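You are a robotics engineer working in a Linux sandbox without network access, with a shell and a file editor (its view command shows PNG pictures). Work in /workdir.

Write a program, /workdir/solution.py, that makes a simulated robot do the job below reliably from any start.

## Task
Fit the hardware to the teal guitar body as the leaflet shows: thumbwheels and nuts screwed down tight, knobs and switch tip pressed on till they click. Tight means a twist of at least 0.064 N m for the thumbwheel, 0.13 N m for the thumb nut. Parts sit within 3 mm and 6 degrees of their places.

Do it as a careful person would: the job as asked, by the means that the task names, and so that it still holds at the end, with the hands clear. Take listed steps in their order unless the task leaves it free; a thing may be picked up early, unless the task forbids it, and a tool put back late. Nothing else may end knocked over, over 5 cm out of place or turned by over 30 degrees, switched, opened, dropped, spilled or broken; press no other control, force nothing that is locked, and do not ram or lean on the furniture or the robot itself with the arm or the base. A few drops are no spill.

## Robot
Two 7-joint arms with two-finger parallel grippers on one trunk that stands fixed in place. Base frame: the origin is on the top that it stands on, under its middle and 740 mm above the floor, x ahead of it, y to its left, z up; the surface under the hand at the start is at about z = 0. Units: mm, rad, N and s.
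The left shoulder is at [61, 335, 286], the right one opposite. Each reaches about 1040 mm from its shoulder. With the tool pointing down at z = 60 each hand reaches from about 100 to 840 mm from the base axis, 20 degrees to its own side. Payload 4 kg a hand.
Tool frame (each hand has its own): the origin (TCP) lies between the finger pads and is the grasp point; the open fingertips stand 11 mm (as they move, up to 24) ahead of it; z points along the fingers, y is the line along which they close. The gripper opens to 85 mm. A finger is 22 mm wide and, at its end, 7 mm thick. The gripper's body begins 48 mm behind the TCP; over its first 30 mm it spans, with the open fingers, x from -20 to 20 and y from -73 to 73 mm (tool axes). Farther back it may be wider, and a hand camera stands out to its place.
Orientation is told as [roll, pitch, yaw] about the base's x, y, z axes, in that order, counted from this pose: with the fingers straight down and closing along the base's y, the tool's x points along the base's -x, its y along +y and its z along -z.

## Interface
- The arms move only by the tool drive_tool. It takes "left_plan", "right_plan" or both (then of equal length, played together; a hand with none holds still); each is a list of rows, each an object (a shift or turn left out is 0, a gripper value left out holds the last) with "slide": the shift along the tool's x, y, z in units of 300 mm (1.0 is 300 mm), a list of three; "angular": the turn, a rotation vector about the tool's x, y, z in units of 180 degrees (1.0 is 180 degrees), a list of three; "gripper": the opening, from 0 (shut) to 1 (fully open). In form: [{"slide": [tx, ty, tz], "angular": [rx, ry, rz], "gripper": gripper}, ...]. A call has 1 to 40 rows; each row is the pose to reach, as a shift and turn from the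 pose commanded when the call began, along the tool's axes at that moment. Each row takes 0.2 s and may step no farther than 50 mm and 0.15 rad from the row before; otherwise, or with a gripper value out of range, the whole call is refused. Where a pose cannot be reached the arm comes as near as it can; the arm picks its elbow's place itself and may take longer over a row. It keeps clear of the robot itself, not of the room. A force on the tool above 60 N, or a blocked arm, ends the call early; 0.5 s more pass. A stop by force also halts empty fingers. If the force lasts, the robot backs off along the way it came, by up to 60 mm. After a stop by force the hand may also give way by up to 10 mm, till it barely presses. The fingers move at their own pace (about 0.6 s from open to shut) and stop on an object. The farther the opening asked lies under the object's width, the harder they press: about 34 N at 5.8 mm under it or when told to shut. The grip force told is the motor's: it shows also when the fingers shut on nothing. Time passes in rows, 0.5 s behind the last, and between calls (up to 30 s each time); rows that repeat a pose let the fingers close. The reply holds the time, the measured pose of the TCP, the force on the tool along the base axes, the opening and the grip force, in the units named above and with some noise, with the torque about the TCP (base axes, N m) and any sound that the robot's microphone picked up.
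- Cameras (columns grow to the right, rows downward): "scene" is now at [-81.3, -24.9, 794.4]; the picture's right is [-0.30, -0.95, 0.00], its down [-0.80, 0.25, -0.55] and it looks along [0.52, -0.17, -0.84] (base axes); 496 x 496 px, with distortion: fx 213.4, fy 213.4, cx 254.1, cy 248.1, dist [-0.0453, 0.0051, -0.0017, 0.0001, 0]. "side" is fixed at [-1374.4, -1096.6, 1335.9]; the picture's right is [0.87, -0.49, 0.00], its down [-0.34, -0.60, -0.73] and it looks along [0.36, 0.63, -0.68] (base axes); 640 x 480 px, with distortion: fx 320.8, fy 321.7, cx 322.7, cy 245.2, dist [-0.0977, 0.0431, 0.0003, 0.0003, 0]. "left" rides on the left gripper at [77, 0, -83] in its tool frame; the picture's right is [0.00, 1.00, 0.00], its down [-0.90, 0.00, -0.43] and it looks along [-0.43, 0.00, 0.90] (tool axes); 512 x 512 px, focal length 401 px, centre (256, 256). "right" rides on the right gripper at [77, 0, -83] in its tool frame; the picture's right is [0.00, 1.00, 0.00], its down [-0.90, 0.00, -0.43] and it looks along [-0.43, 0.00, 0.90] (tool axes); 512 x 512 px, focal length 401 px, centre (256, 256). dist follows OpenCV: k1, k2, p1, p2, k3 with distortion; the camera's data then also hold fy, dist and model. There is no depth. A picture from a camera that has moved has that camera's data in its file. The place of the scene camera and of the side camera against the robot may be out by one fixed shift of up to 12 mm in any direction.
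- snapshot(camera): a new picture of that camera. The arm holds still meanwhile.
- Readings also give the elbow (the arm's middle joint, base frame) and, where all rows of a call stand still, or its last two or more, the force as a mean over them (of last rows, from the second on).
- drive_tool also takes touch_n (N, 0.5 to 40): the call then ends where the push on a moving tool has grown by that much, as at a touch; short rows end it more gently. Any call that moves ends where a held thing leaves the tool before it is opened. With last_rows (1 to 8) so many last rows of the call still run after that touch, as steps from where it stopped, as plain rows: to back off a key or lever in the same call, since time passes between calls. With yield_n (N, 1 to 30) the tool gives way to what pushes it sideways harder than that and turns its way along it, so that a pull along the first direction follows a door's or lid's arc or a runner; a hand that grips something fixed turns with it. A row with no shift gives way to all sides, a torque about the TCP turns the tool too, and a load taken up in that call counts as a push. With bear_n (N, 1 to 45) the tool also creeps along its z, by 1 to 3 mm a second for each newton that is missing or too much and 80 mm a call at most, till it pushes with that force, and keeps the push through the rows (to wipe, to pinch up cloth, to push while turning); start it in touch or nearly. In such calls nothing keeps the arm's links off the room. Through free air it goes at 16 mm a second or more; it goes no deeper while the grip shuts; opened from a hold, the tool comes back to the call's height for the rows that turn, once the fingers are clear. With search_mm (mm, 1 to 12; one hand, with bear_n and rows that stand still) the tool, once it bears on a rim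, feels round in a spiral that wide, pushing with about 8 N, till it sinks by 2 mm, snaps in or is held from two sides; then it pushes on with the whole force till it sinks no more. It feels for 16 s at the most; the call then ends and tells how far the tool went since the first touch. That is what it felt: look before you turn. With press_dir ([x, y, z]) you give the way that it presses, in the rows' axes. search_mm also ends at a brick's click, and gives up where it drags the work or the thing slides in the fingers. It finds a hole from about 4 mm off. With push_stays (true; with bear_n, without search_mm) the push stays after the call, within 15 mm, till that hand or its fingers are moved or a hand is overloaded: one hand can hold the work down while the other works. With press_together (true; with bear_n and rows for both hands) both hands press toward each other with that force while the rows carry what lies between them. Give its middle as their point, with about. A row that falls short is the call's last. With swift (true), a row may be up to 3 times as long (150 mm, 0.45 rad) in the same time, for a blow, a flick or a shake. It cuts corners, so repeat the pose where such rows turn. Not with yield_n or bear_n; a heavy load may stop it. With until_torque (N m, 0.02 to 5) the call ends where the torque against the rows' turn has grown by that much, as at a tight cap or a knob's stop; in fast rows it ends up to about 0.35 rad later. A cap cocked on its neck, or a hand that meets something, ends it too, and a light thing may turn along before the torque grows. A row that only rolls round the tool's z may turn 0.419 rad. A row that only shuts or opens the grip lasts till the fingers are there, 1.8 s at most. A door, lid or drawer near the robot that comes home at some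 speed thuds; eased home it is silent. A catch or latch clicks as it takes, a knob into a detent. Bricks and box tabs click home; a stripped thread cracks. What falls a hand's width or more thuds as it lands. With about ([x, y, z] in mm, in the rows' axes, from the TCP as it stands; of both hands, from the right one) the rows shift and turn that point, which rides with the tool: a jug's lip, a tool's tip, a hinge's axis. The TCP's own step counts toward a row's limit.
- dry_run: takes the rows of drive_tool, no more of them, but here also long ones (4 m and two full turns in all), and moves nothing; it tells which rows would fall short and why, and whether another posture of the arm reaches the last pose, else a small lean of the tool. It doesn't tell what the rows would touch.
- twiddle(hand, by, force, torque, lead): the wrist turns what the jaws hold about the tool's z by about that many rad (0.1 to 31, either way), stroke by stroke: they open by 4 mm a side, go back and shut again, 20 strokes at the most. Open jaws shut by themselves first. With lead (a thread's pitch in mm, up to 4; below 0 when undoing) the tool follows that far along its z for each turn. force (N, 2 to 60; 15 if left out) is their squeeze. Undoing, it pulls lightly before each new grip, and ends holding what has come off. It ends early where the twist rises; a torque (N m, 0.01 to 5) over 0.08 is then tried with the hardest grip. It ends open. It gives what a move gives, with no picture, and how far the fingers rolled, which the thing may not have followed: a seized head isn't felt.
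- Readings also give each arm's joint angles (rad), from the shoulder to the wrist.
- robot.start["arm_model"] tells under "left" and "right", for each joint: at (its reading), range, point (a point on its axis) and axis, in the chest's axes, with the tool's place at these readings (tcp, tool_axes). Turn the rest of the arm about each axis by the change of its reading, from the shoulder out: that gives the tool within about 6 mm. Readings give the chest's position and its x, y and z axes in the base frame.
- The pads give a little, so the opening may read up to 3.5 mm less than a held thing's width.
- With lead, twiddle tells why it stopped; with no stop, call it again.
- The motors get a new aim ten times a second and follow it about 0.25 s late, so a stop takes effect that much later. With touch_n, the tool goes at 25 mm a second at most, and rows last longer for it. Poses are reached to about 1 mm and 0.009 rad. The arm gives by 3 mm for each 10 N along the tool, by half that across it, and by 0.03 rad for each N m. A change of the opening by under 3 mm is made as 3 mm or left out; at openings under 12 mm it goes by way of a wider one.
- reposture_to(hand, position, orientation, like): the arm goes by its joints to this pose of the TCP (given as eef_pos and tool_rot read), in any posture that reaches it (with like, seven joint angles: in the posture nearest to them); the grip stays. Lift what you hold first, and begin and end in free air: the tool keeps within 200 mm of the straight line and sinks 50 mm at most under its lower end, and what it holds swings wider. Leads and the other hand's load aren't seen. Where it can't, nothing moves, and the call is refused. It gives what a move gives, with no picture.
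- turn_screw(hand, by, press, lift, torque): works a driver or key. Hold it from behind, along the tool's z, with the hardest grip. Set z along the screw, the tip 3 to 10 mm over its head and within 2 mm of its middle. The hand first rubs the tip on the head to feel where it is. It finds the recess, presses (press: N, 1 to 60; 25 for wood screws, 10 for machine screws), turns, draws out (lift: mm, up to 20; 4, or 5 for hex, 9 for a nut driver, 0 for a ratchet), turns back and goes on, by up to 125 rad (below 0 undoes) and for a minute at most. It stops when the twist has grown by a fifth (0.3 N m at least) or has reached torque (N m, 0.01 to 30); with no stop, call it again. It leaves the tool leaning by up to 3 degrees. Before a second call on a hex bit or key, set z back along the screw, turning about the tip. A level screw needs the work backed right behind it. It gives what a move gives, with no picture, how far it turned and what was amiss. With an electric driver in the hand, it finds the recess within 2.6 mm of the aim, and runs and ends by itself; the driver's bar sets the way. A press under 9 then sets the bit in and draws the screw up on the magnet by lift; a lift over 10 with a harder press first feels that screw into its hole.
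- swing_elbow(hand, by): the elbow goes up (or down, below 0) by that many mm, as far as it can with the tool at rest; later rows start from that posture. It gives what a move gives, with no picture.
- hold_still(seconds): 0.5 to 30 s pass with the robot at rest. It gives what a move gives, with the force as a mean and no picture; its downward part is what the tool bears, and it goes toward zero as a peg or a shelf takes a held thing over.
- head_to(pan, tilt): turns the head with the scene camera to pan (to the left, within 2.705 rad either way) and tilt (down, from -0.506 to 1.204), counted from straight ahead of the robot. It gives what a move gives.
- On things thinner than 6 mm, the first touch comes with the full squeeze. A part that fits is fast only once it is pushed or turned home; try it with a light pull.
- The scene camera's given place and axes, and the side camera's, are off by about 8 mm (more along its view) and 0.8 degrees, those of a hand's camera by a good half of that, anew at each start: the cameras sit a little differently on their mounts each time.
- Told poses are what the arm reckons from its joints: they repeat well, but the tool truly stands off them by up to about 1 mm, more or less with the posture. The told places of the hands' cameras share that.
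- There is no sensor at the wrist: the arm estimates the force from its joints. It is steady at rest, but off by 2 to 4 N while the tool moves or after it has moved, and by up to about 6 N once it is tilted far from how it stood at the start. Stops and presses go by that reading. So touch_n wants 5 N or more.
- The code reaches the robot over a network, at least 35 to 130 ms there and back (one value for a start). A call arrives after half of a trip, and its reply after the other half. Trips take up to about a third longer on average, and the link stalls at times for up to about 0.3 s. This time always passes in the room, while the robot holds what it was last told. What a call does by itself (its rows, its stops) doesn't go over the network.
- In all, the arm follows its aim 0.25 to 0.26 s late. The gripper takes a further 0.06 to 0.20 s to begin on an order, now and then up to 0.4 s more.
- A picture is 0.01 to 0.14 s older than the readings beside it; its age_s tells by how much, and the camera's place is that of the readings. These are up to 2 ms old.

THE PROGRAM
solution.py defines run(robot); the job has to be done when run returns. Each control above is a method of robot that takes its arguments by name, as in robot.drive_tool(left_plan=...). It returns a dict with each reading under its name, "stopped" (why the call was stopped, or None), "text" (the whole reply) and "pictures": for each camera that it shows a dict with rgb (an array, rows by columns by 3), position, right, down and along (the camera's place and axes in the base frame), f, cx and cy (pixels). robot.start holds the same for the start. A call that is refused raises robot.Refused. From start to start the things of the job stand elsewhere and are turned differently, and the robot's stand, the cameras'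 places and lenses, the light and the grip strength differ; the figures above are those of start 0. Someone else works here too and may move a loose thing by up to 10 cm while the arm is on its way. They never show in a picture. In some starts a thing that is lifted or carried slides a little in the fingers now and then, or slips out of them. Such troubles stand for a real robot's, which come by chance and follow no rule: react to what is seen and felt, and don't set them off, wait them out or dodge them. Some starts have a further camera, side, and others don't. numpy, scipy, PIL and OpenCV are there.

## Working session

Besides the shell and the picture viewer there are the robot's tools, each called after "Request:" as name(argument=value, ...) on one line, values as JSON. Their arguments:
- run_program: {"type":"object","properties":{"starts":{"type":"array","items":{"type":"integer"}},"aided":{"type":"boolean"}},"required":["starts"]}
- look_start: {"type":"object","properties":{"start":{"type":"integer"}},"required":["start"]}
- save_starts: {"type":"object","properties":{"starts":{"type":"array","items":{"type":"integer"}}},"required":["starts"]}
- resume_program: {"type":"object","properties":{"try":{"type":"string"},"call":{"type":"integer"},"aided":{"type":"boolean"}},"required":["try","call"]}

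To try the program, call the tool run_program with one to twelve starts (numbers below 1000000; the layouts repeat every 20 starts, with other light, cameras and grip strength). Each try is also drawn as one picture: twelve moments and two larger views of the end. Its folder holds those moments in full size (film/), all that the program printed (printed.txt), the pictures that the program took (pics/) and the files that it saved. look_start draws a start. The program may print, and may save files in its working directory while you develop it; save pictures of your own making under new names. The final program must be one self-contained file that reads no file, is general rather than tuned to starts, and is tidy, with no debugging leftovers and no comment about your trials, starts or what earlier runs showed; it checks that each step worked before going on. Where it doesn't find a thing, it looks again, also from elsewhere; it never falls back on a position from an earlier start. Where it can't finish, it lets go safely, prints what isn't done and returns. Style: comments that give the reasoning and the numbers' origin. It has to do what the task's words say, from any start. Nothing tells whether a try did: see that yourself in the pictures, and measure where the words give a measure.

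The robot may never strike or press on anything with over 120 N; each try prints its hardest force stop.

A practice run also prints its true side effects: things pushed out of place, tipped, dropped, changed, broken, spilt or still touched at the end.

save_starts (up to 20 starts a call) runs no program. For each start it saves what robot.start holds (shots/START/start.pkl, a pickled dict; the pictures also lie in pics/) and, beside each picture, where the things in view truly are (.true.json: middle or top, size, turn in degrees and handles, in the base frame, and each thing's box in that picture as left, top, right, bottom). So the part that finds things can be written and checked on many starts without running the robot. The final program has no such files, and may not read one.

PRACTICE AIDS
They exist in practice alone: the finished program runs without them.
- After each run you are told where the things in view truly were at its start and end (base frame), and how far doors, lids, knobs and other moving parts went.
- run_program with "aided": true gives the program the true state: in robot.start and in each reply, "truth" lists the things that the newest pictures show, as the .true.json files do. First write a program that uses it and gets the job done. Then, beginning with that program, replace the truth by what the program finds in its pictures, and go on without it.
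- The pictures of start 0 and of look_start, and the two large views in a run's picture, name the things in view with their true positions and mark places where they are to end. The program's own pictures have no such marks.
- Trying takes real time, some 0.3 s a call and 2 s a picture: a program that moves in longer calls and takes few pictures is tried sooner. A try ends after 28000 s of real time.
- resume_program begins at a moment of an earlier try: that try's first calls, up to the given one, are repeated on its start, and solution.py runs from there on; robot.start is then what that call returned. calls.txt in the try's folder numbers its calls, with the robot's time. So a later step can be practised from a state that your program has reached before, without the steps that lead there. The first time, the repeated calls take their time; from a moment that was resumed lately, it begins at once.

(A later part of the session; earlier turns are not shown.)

View /workdir/dev/v/m.png

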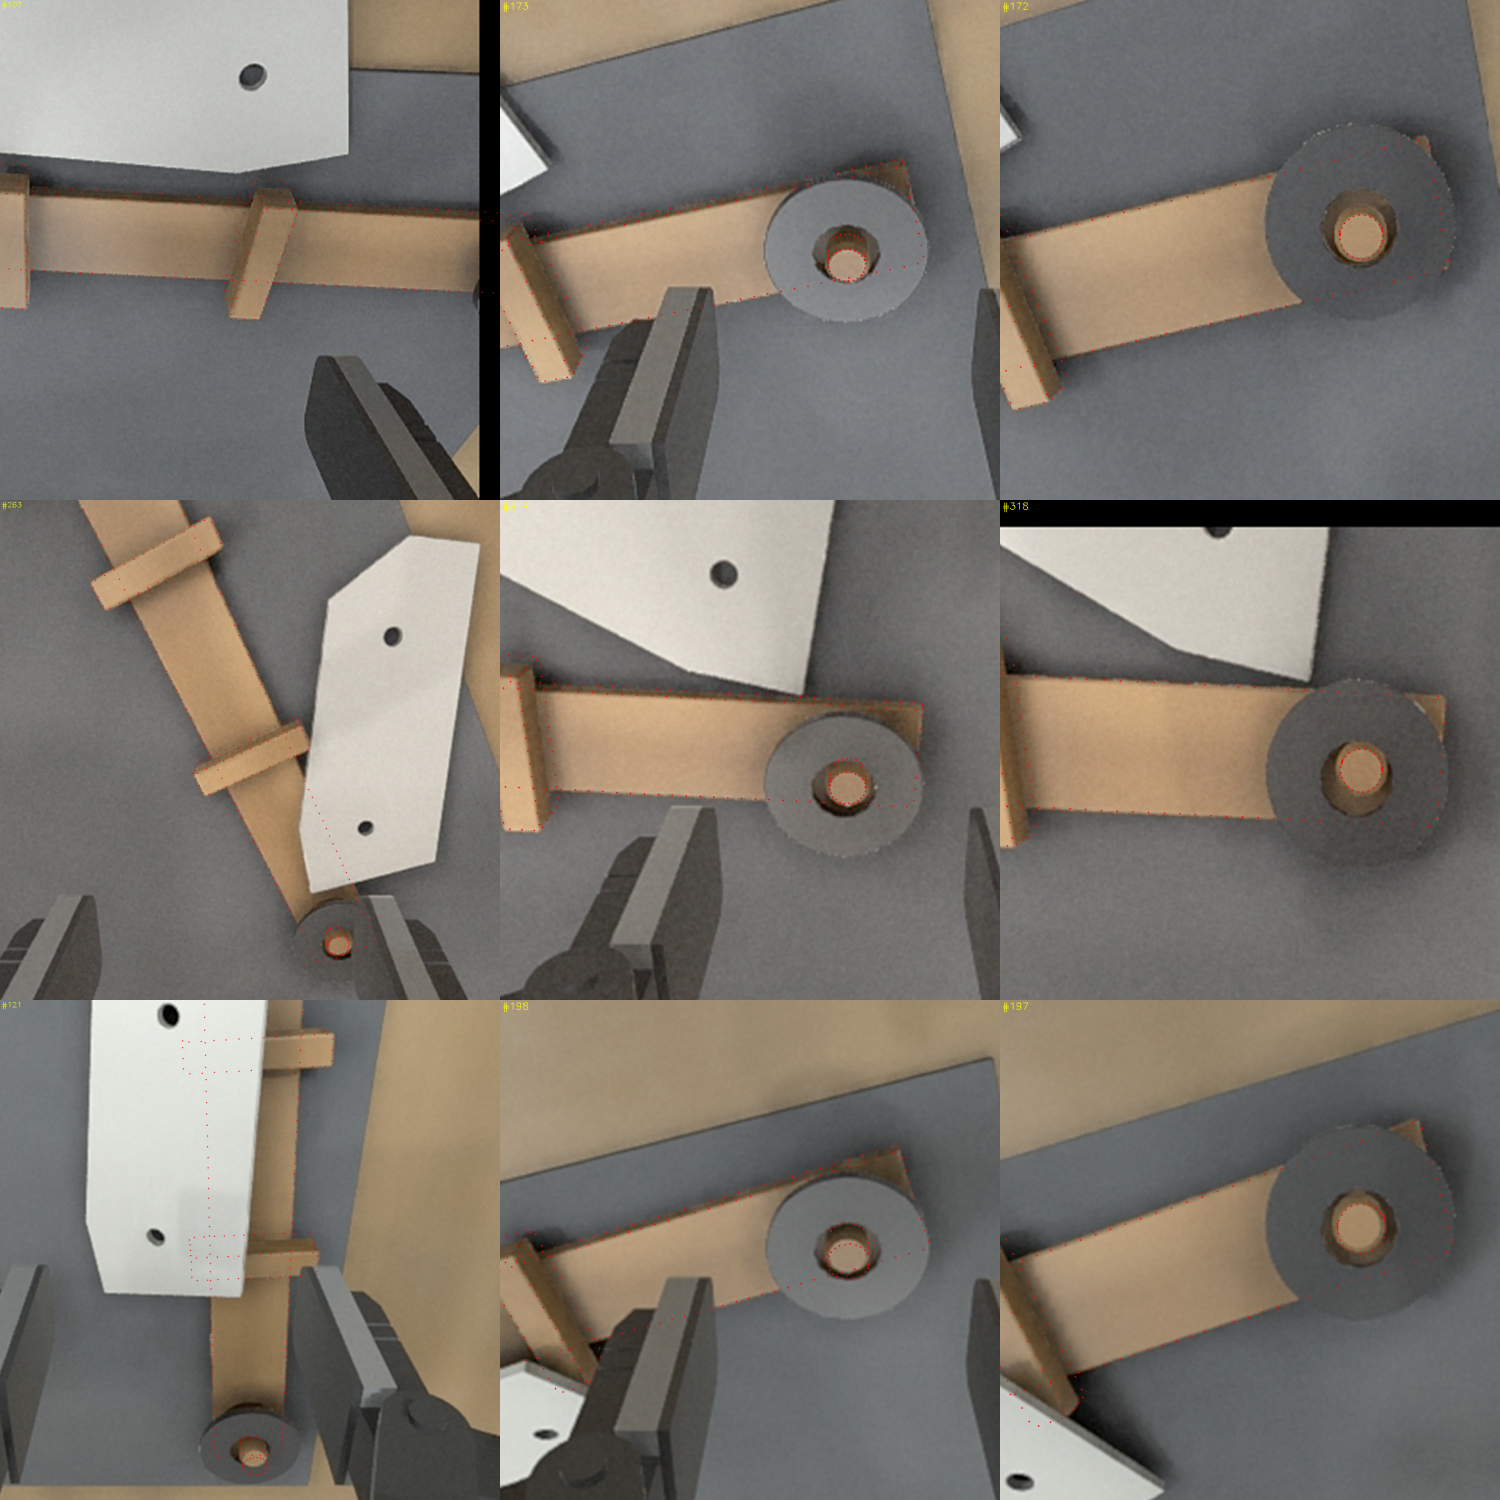

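```bash
cd /workdir; wc src/*; cat src/g_parts.py
```

```text
   105    357   2867 src/a_head.py
   113    640   5230 src/b_view.py
   357   2343  18322 src/c_arm.py
    64    424   3149 src/d_room.py
   180   1216   9126 src/e_edges.py
    78    630   4478 src/f_body.py
   216   1648  12351 src/g_parts.py
   187   1431  11501 src/h_find.py
    96    829   5381 src/i_grips.py
   502   3561  28323 src/j_bench.py
   598   3891  32712 src/k_work.py
  2496  16970 133440 total


# ---------------------------------------------------------------- the parts

# Bounds on View.tones (light, warm, lime). Steel mirrors the room, so its light varies most.
STEEL = (0.1, -0.15, -0.06), (1.6, 0.25, 0.06)
GOLD = (0.0, 0.7, 0.2), (1.6, 2.2, 0.7)
BLACK = (-1.3, -0.1, -0.05), (0.6, 0.28, 0.06)
MIXED = (-0.2, -0.15, -0.06), (1.6, 0.9, 0.25)      # steel with gold on it
WHITE = (0.7, -0.05, -0.04), (1.5, 0.2, 0.05)
CREAM = (0.6, 0.22, 0.04), (1.4, 0.55, 0.16)
ORANGE = (-0.4, 0.85, -0.15), (1.0, 2.4, 0.45)
MAT = (-0.9, -0.12, -0.04), (0.7, 0.11, 0.04)
WOOD = (-0.4, 0.4, 0.02), (1.0, 0.72, 0.12)


def within(tones, bounds):
    """1 inside the bounds, falling to 0 outside."""
    beyond = np.maximum(0, np.maximum(bounds[0] - tones, tones - bounds[1]))
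    return np.exp(-((beyond / [0.15, 0.08, 0.04]) ** 2).sum(-1))


class Posture:
    """One way for a part to lie: what shows from above, in a level frame under its middle."""

    def __init__(self, kind, polygons, height, period, offset=Pose()):
        self.kind, self.height, self.period = kind, height, period
        self.offset = offset        # the part's own frame
        self.edges = join(rim(polygon, height) for polygon in polygons)
        grid = Grid((-65, -65), (65, 65), 0.5)
        inside = grid.fill(polygons[0])
        self.face = grid.at(height)[cv2.erode(inside - grid.fill(*polygons[1:]), np.ones((5, 5))) > 0][::7]
        self.around = grid.at(0)[cv2.dilate(inside, np.ones((33, 33))) > cv2.dilate(inside, np.ones((29, 29)))][::23]


class Kind:
    """A sort of part. Its frame has the origin under its middle and, once fitted, the body's axes."""

    def __init__(self, name, paint, outline, height, period, seats, entry, low, holes=(), marks=(),
                 rest=0.0, rounding=0.0):
        self.name, self.paint, self.outline, self.height = name, paint, outline, height
        self.period = period        # the turn after which it looks the same; 0 for a round one
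        self.turns = np.array([turn_z(yaw) for yaw in np.arange(0, 6.28, period or math.pi / 12)])
        self.alike = [Pose(R=axes) for axes in self.turns]
        self.seats = [Pose(seat) for seat in seats]     # where it belongs, in the body's frame
        self.entry = entry          # how high over the body it first meets what it slides over or into
        self.low = low              # how far above its underside the fingertips end
        self.rest = rest            # how high above the table it is kept
        self.marks = np.array([mark.mean(0) for mark in marks])     # spots of another colour on its top
        self.radius = np.linalg.norm(outline, axis=1).max()
        self.half = half_x, half_y = np.ptp(outline, axis=0) / 2
        self.corners = np.vstack([lifted(outline, 0), lifted(outline, height)])
        self.blocks = [self.corners]    # its convex pieces
        self.edges = join([solid(outline, 0, height, rounding), *(rim(hole, 0, -UP) for hole in holes),
                           *(rim(polygon, height) for polygon in [*holes, *marks])])
        self.proud = self.edges[self.edges.points[:, 2] + seats[0][2] > -0.1]     # what shows once it is fitted
        self.standing = Posture(self, [outline, *holes, *marks], height, period)
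        self.lying = Posture(self, [box(height, 2 * half_y)], half_x * (2 if period else 1), math.pi,
                             Pose((-height / 2, 0, half_x), turn_y(math.pi / 2)))
        self.inverted = Posture(self, [polygon[::-1] * [1, -1] for polygon in [outline, *holes]], height, period,
                                Pose(UP * height, np.diag([1.0, -1.0, -1.0])))
        # How it may come to rest after a fall, as far as that looks different from afar.
        self.postures = ([self.standing] + [self.lying] * bool(height > 0.8 * half_x)
                         + [self.inverted] * bool(marks or period > math.pi))


def bores(diameter, *places):
    return [circle(diameter, *at, corners=12) for at in places or [(0, 0)]]


POLES = [circle(5, x, y, 8) for x in (-9, 9) for y in range(-25, 26, 10)]
SADDLES = [box(5.4, 8.6, 0, 10.4 * (k - 2.5)) for k in range(6)]
GUARD_OUTLINE = np.array([(-56, 2), (-40, -19), (30, -25), (54, -20), (43, 22), (-54, 22)], float)

WHEEL = Kind('thumbwheel', STEEL, circle(19), 8, 0, [(*at, 2) for at in POSTS], 20, 1.3, bores(5.2))
BRIDGE = Kind('bridge', MIXED, box(14, 88), 9, math.pi, [(-41, 0, 10)], 20, 1.5,
              bores(5.8, (0, -37), (0, 37)), SADDLES)
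SPACER = Kind('spacer', BLACK, circle(16), 8, 0, [(*at, 0) for at in STUDS], 30, 1.6, bores(6.6))
TAILPIECE = Kind('tailpiece', STEEL, box(18, 102), 12, math.pi, [(-91, 0, 8)], 30, 2, bores(6.8, (0, -41), (0, 41)))
NUT = Kind('thumb nut', GOLD, circle(19), 12, 0, [(*at, 20) for at in STUDS], 30, 3, bores(6.2))
BLACK_PICKUP = Kind('bridge pickup', BLACK, box(38, 70), 22, math.pi, [(0, 0, -12)], 0, 13.5, marks=POLES, rounding=3)
SILVER_PICKUP = Kind('neck pickup', STEEL, box(38, 70), 22, math.pi, [(97, 0, -12)], 0, 13.5, marks=POLES, rounding=3)
RING = Kind('pickup ring', CREAM, box(48, 92), 8, math.pi, [(0, 0, 0), (97, 0, 0)], 10, 1.6, [box(39.5, 71.7)])
RING.blocks = [np.vstack([lifted(wall, 0), lifted(wall, 8)]) for side in (-1, 1)
               for wall in (box(4.3, 92, 21.9 * side), box(48, 10.2, 0, 40.9 * side))]
GUARD = Kind('pickguard', WHITE, GUARD_OUTLINE, 3, 2 * math.pi, [(82, -72, 6)], 13.5, -3.5,
             bores(5.3, (-30, 0), (30, -3)), rest=12)
SWITCH_RING = Kind('switch ring', BLACK, circle(33), 3, 0, [(*SWITCH, 0)], 6, -1.9, [circle(13)], rest=12)
TIP = Kind('switch tip', ORANGE, circle(12), 16, 0, [(*SWITCH, 10)], 20, 4, rounding=1)
TONE_KNOB = Kind('tone knob', BLACK, circle(25), 16, 0, [(*at, 2) for at in POTS[2:]], 13.5, 3, rounding=1)
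VOLUME_KNOB = Kind('volume knob', CREAM, circle(25), 16, 0, [(*at, 2) for at in POTS[:2]], 13.5, 3, rounding=1)
TONE_KNOB.edges = TONE_KNOB.proud = TONE_KNOB.edges + rim(circle(22), 16)   # on black, its top's flat shows best
LEAFLET_ORDER = [WHEEL, BRIDGE, SPACER, TAILPIECE, NUT, BLACK_PICKUP, SILVER_PICKUP, RING, GUARD, SWITCH_RING,
                 TIP, TONE_KNOB, VOLUME_KNOB]


# The task asks for 0.064 and 0.13 N m; half as much again covers the noise of the wrist's reading.
TORQUES = {WHEEL: 0.1, NUT: 0.2}
THREADS = {WHEEL: 5.0, NUT: 6.0}    # how far above its seat a part meets its thread
PITCH = 1.0
PRESSED_ON = (TIP, TONE_KNOB, VOLUME_KNOB)
PICKUPS = (BLACK_PICKUP, SILVER_PICKUP)


class Part:
    def __init__(self, kind, pose):
        self.kind, self.pose = kind, pose
        self.ends_known = False     # of a lying part: whether it has been seen which end has the hole,
        self.ends_tried = False     # and whether that has been tried where it is now
        self.tries = 0              # how often it has been screwed or pressed since it was put down
        self.fast = False           # whether it has been screwed tight or has clicked
        self.home = None            # once it is fitted: which of its kind's seats it has taken,
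        self.seat = None            # and its measured pose in the body's frame

    @property
    def middle(self):
        return self.pose.apply(UP * self.kind.height / 2)

    @property
    def lies(self):
        return abs(self.pose.R[2, 2]) < 0.5

    @property
    def inverted(self):
        return self.pose.R[2, 2] <= -0.5

    @property
    def posture(self):
        return self.kind.lying if self.lies else self.kind.inverted if self.inverted else self.kind.standing

    @property
    def stands(self):
        return self.posture is self.kind.standing

    @property
    def overturned(self):
        """A long part is stood up by passing it from hand to hand, a round one by leaning the hand."""
        return bool(self.kind.period) and not self.stands

    @property
    def up(self):
        """The normal of the side that is on top."""
        x, _, z = self.pose.R.T
        normal = z if not self.lies else x if self.kind.period else unit(UP - z[2] * z)
        return normal if normal[2] > 0 else -normal

    @property
    def leans(self):
        """Whether one end is over 5 mm higher than the other, as when it is caught on something."""
        return bool(np.ptp(self.pose.apply(self.kind.corners) @ (UP - self.up)) > 5)

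    @property
    def frame(self):
        """The frame under it, level unless it leans. If it lies, x points from its underside to its top."""
        up = self.up if self.leans else UP
        ahead, depth = (self.pose.R[:, 2], self.kind.half[0]) if self.lies else (self.pose.R[:, 0], self.kind.height / 2)
        across = unit(np.cross(up, ahead))
        return Pose(self.middle - depth * up, np.column_stack([np.cross(across, up), across, up]))

    def swap_ends(self):
        self.pose = self.pose @ self.kind.inverted.offset

    def prism(self):
        corners = self.pose.apply(self.kind.corners)
        if self.seat is not None:
            return Prism(hull(corners), self.pose.p[2] - self.seat.p[2] + self.home.p[2] + self.kind.height, 0.7)
        return Prism(hull(corners), corners[:, 2].max() + 2, 2)

    def measure(self, views, edges, reach, rises, floor):
        """Fit its edges to the pictures, up to reach to the side and by these rises from its pose.

        Returns the match. If that is poor the part may lie on something or lean, and that is tried too."""
        frame, radius = self.frame, self.kind.radius
        own, turns = frame.inverse() @ self.pose, bool(self.kind.period or self.lies)
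        edges, yaws = edges.moved(own), span(2 * turns) * 1.2 / radius
        level, leaning = [1, 1, 1, 0, 0, 0.05 * turns], [1, 1, 1, 0.04, 0.04, 0.05 * turns]
        usual = leaning if self.leans else level
        pose, match = locate(views, edges, frame, usual, frame.R, span(reach), span(reach), rises, yaw=yaws)
        # A step of tilt moves the rim by 1.6 mm; a part caught on one edge leans by up to 0.4 rad.
        half_x, half_y = self.kind.half
        wider = [(usual, dict(x=span(9, 1.5), y=span(9, 1.5), z=np.arange(-12, 28, 1.5), yaw=2 * yaws)),
                 (leaning, dict(x=span(3, 1.5), y=span(3, 1.5), z=span(7.5, 1.5),
                                roll=span(min(8 / half_y, 0.4), 1.6 / half_y), pitch=span(min(8 / half_x, 0.4), 1.6 / half_x)))]
        for spread, ranges in wider:
            if match.mean() < 0.72:
                other, other_match = locate(views, edges, pose, spread, frame.R, **ranges)
                if other_match.mean() > match.mean() + 0.07:
                    log('      wider', pose.local(other.p), Rotation.from_matrix(other.R @ pose.R.T).as_rotvec(degrees=True), match, other_match)  # DEV
                    pose, match = other, other_match
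        if pose.p[2] < floor - 2:
            # Nothing sinks into what it rests on: one of two edges that run close together was taken for the other.
            pose, match = locate(views, edges, upright([*pose.p[:2], floor], pose.yaw), np.multiply(level, [1, 1, 0, 0, 0, 1]),
                                 frame.R, span(4, 0.5), span(4, 0.5))
        self.pose = pose @ own
        return match

    def showing(self, views):
        """Those of the pictures that have most of its top in view."""
        points = self.frame.apply(self.posture.edges.points)
        return [view for view in views if view.shows(view.project(points)).mean() > 0.6]

    def tilted(self, views):
        """A like part at the height and tilt near its own that fits these pictures best."""
        top = Pose(UP * self.posture.height)
        pose = roam(views, self.posture.edges.moved(top.inverse()), self.frame @ top, [6, 6, 9, 0.22, 0.22, 0.1])
        return Part(self.kind, pose @ top.inverse() @ self.posture.offset)

    def shows_hole(self, view, z):
        """Whether its end at height z is darker in the middle. Light falls off towards the table, so the
        middle is compared with its two level sides."""
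        across = unit(np.cross(self.pose.R[:, 2], UP)) if self.lies else self.pose.R[:, 0]
        along = np.cross(self.pose.R[:, 2], across)
        points = self.pose.apply(UP * z) + span(4, 0.5)[:, None, None] * across + span(1)[:, None] * along
        light = view.colours(view.project(points)).mean((1, 2))
        log('      hole', z, light.round())  # DEV
        return light[4:-4].min() < 0.8 * (light[:2].mean() + light[-2:].mean()) / 2
```

```bash
cd /workdir; cat src/i_grips.py
```

```text
# ---------------------------------------------------------------- grips

SPARE = 10.0    # how much wider than a part the fingers open for it
QUARTER = math.pi / 2

# Where the fingers may close on a part, in its frame: the camera's heading, the width between the pads,
# the place between them, and how far above its underside the fingertips end. The cost ranks the choices.
Hold = collections.namedtuple('Hold', 'cost heading width x y low')
Grip = collections.namedtuple('Grip', 'cost width tool')


def holds(kind):
    if kind in (BRIDGE, TAILPIECE):
        return [Hold(abs(y) / 25, QUARTER, 2 * kind.half[0], 0, y, kind.low) for y in (0, -18, 18, -33, 33)]
    if kind in PICKUPS:
        return [Hold(0, QUARTER, 38, 0, 0, kind.low), Hold(0.2, 0, 70, 0, 0, kind.low)]
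    if kind is RING:
        # Beside the bridge there is no room for a finger, so a ring may also go by its 10 mm end wall,
        # with the inner finger above the pickup.
        return ([Hold(abs(y) / 25, QUARTER, 48, 0, y, kind.low) for y in (0, -20, 20)]
                + [Hold(0.6 + abs(x) / 10, 0, 10.2, x, y, 4.5) for x in (0, -9, 9) for y in (-40.9, 40.9)]
                + [Hold(2, QUARTER, 4.3, x, y, 4.5) for x in (-21.9, 21.9) for y in (-20, 20)])
    if kind is GUARD:
        # One pad lies flat on its straight edge, 22 mm from its origin.
        return [Hold(abs(x) / 25, heading, width, x, 22 - width / 2, kind.low)
                for heading in (0, math.pi) for x, width in ((0, 45.4), (-30, 42.8), (25, 47))]
    # Next to a wall a round part is taken nearer to the pads' edge.
    return [Hold(abs(x) / 2, 0, 2 * kind.outline[0, 0], x, 0, kind.low) for x in (0, -5, 5)]


def end_holds(part):
    """Holds near one end of a long part, which leave the other end to the other hand."""
    kind = part.kind
    if kind is GUARD:
        return [hold._replace(y=-hold.y if part.inverted else hold.y) for hold in holds(kind) if hold.x]
    return [Hold(0, heading, kind.height if part.lies else 2 * kind.half[0], 0, y, min(kind.low, 4))
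            for heading in (-QUARTER, QUARTER) for y in (-23, 23)]


def lying_holds(kind):
    """Holds across and along a round part that lies on its side."""
    return [Hold(0, k * QUARTER, width, 0, 0, max(1.3, kind.radius - 8))
            for k, width in enumerate([2 * kind.outline[0, 0], kind.height] * 2)]


def tool_for(hold, lean, corner):
    """The tool's pose with the pads' lowest corner at the hold's height, this far along the heading."""
    axes = tool_axes(hold.heading, lean)
    lowest = turn_z(hold.heading)[:, 0] * corner + [hold.x, hold.y, hold.low]
    return Pose(lowest - axes @ [-math.copysign(PAD_HALF, lean), 0, tip_reach(hold.width)], axes)


def levelled(tool, width):
    """The tool turned about its fingertips till both are as low as the lower one was."""
    tips, closing = Pose(UP * tip_reach(width)), tool.R[:, 1]
    axes = turn(math.asin(closing[2]) * unit(np.cross(UP, closing))) @ tool.R
    return Pose((tool @ tips).p - UP * width / 2 * abs(closing[2]), axes) @ tips.inverse()


def gripped(tool, part):
    """The part's pose in the tool's frame once the pads have set it square between them."""
    held = tool.inverse() @ part.pose
    closing = held.R[1]
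    square = unit(closing * ([0, 0, 1] if abs(closing[2]) > 0.7 else [1, 1, 0]))
    middle = Pose(UP * part.kind.height / 2)
    return held @ middle @ Pose(R=turn(np.cross(square, closing))) @ middle.inverse()


def grips(part, by_an_end=False):
    """The ways to grip a part, in its level frame, the best first."""
    kind, found = part.kind, []
    rolls = part.lies and not kind.period
    # The fingertips reach 3 mm down a flat-sided part, or half way; at a lying round one 2 mm past its axis.
    highest = kind.radius - 2 if rolls else max(part.posture.height - 3, part.posture.height / 2)
    choices = lying_holds(kind) if rolls else end_holds(part) if by_an_end else holds(kind)
    # Raised by 2.2 mm the fingertips clear the mat's edge beside a part on the bare table.
    # They reach past a thin part's underside only while it lies on its rest.
    rises = (0, 1.3, 1.1 - kind.low) if kind.rest else (0, 2.2, 4)
    for hold, rise in itertools.product(choices, rises):
        hold = hold._replace(cost=hold.cost + rise / 4, low=hold.low + rise)
        if hold.low > highest:
            continue
        for lean in (0, 0.15, -0.15, 0.3, -0.3, 0.45, -0.45, 0.6, -0.6, 0.75, 0.9):
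            # A leaning pad reaches deepest at its corner. That is brought near the middle, where the pad's
            # edge is then at most 1.8 mm higher.
            corner = -math.copysign(min(6, 1.8 / math.tan(abs(lean))) if lean else PAD_HALF, lean)
            found.append(Grip(hold.cost + 0.3 * bool(lean) + 2.5 * abs(lean), hold.width, tool_for(hold, lean, corner)))
        if rolls and hold.heading == math.pi:
            # Taken at 62 degrees towards its hole, it stands on the hole when the hand leans 28 degrees
            # the other way. The pads cover 6.5 mm of its length and stay clear of the table both times.
            for lean in (1.08, 0.96, 0.84):
                corner = 6.5 - kind.height / 2 - (kind.radius - hold.low) / math.tan(lean)
                found.append(Grip(hold.cost + 0.5 + 3 * (1.08 - lean), hold.width, tool_for(hold, lean, corner)))
    return sorted(found, key=lambda grip: grip.cost)
```

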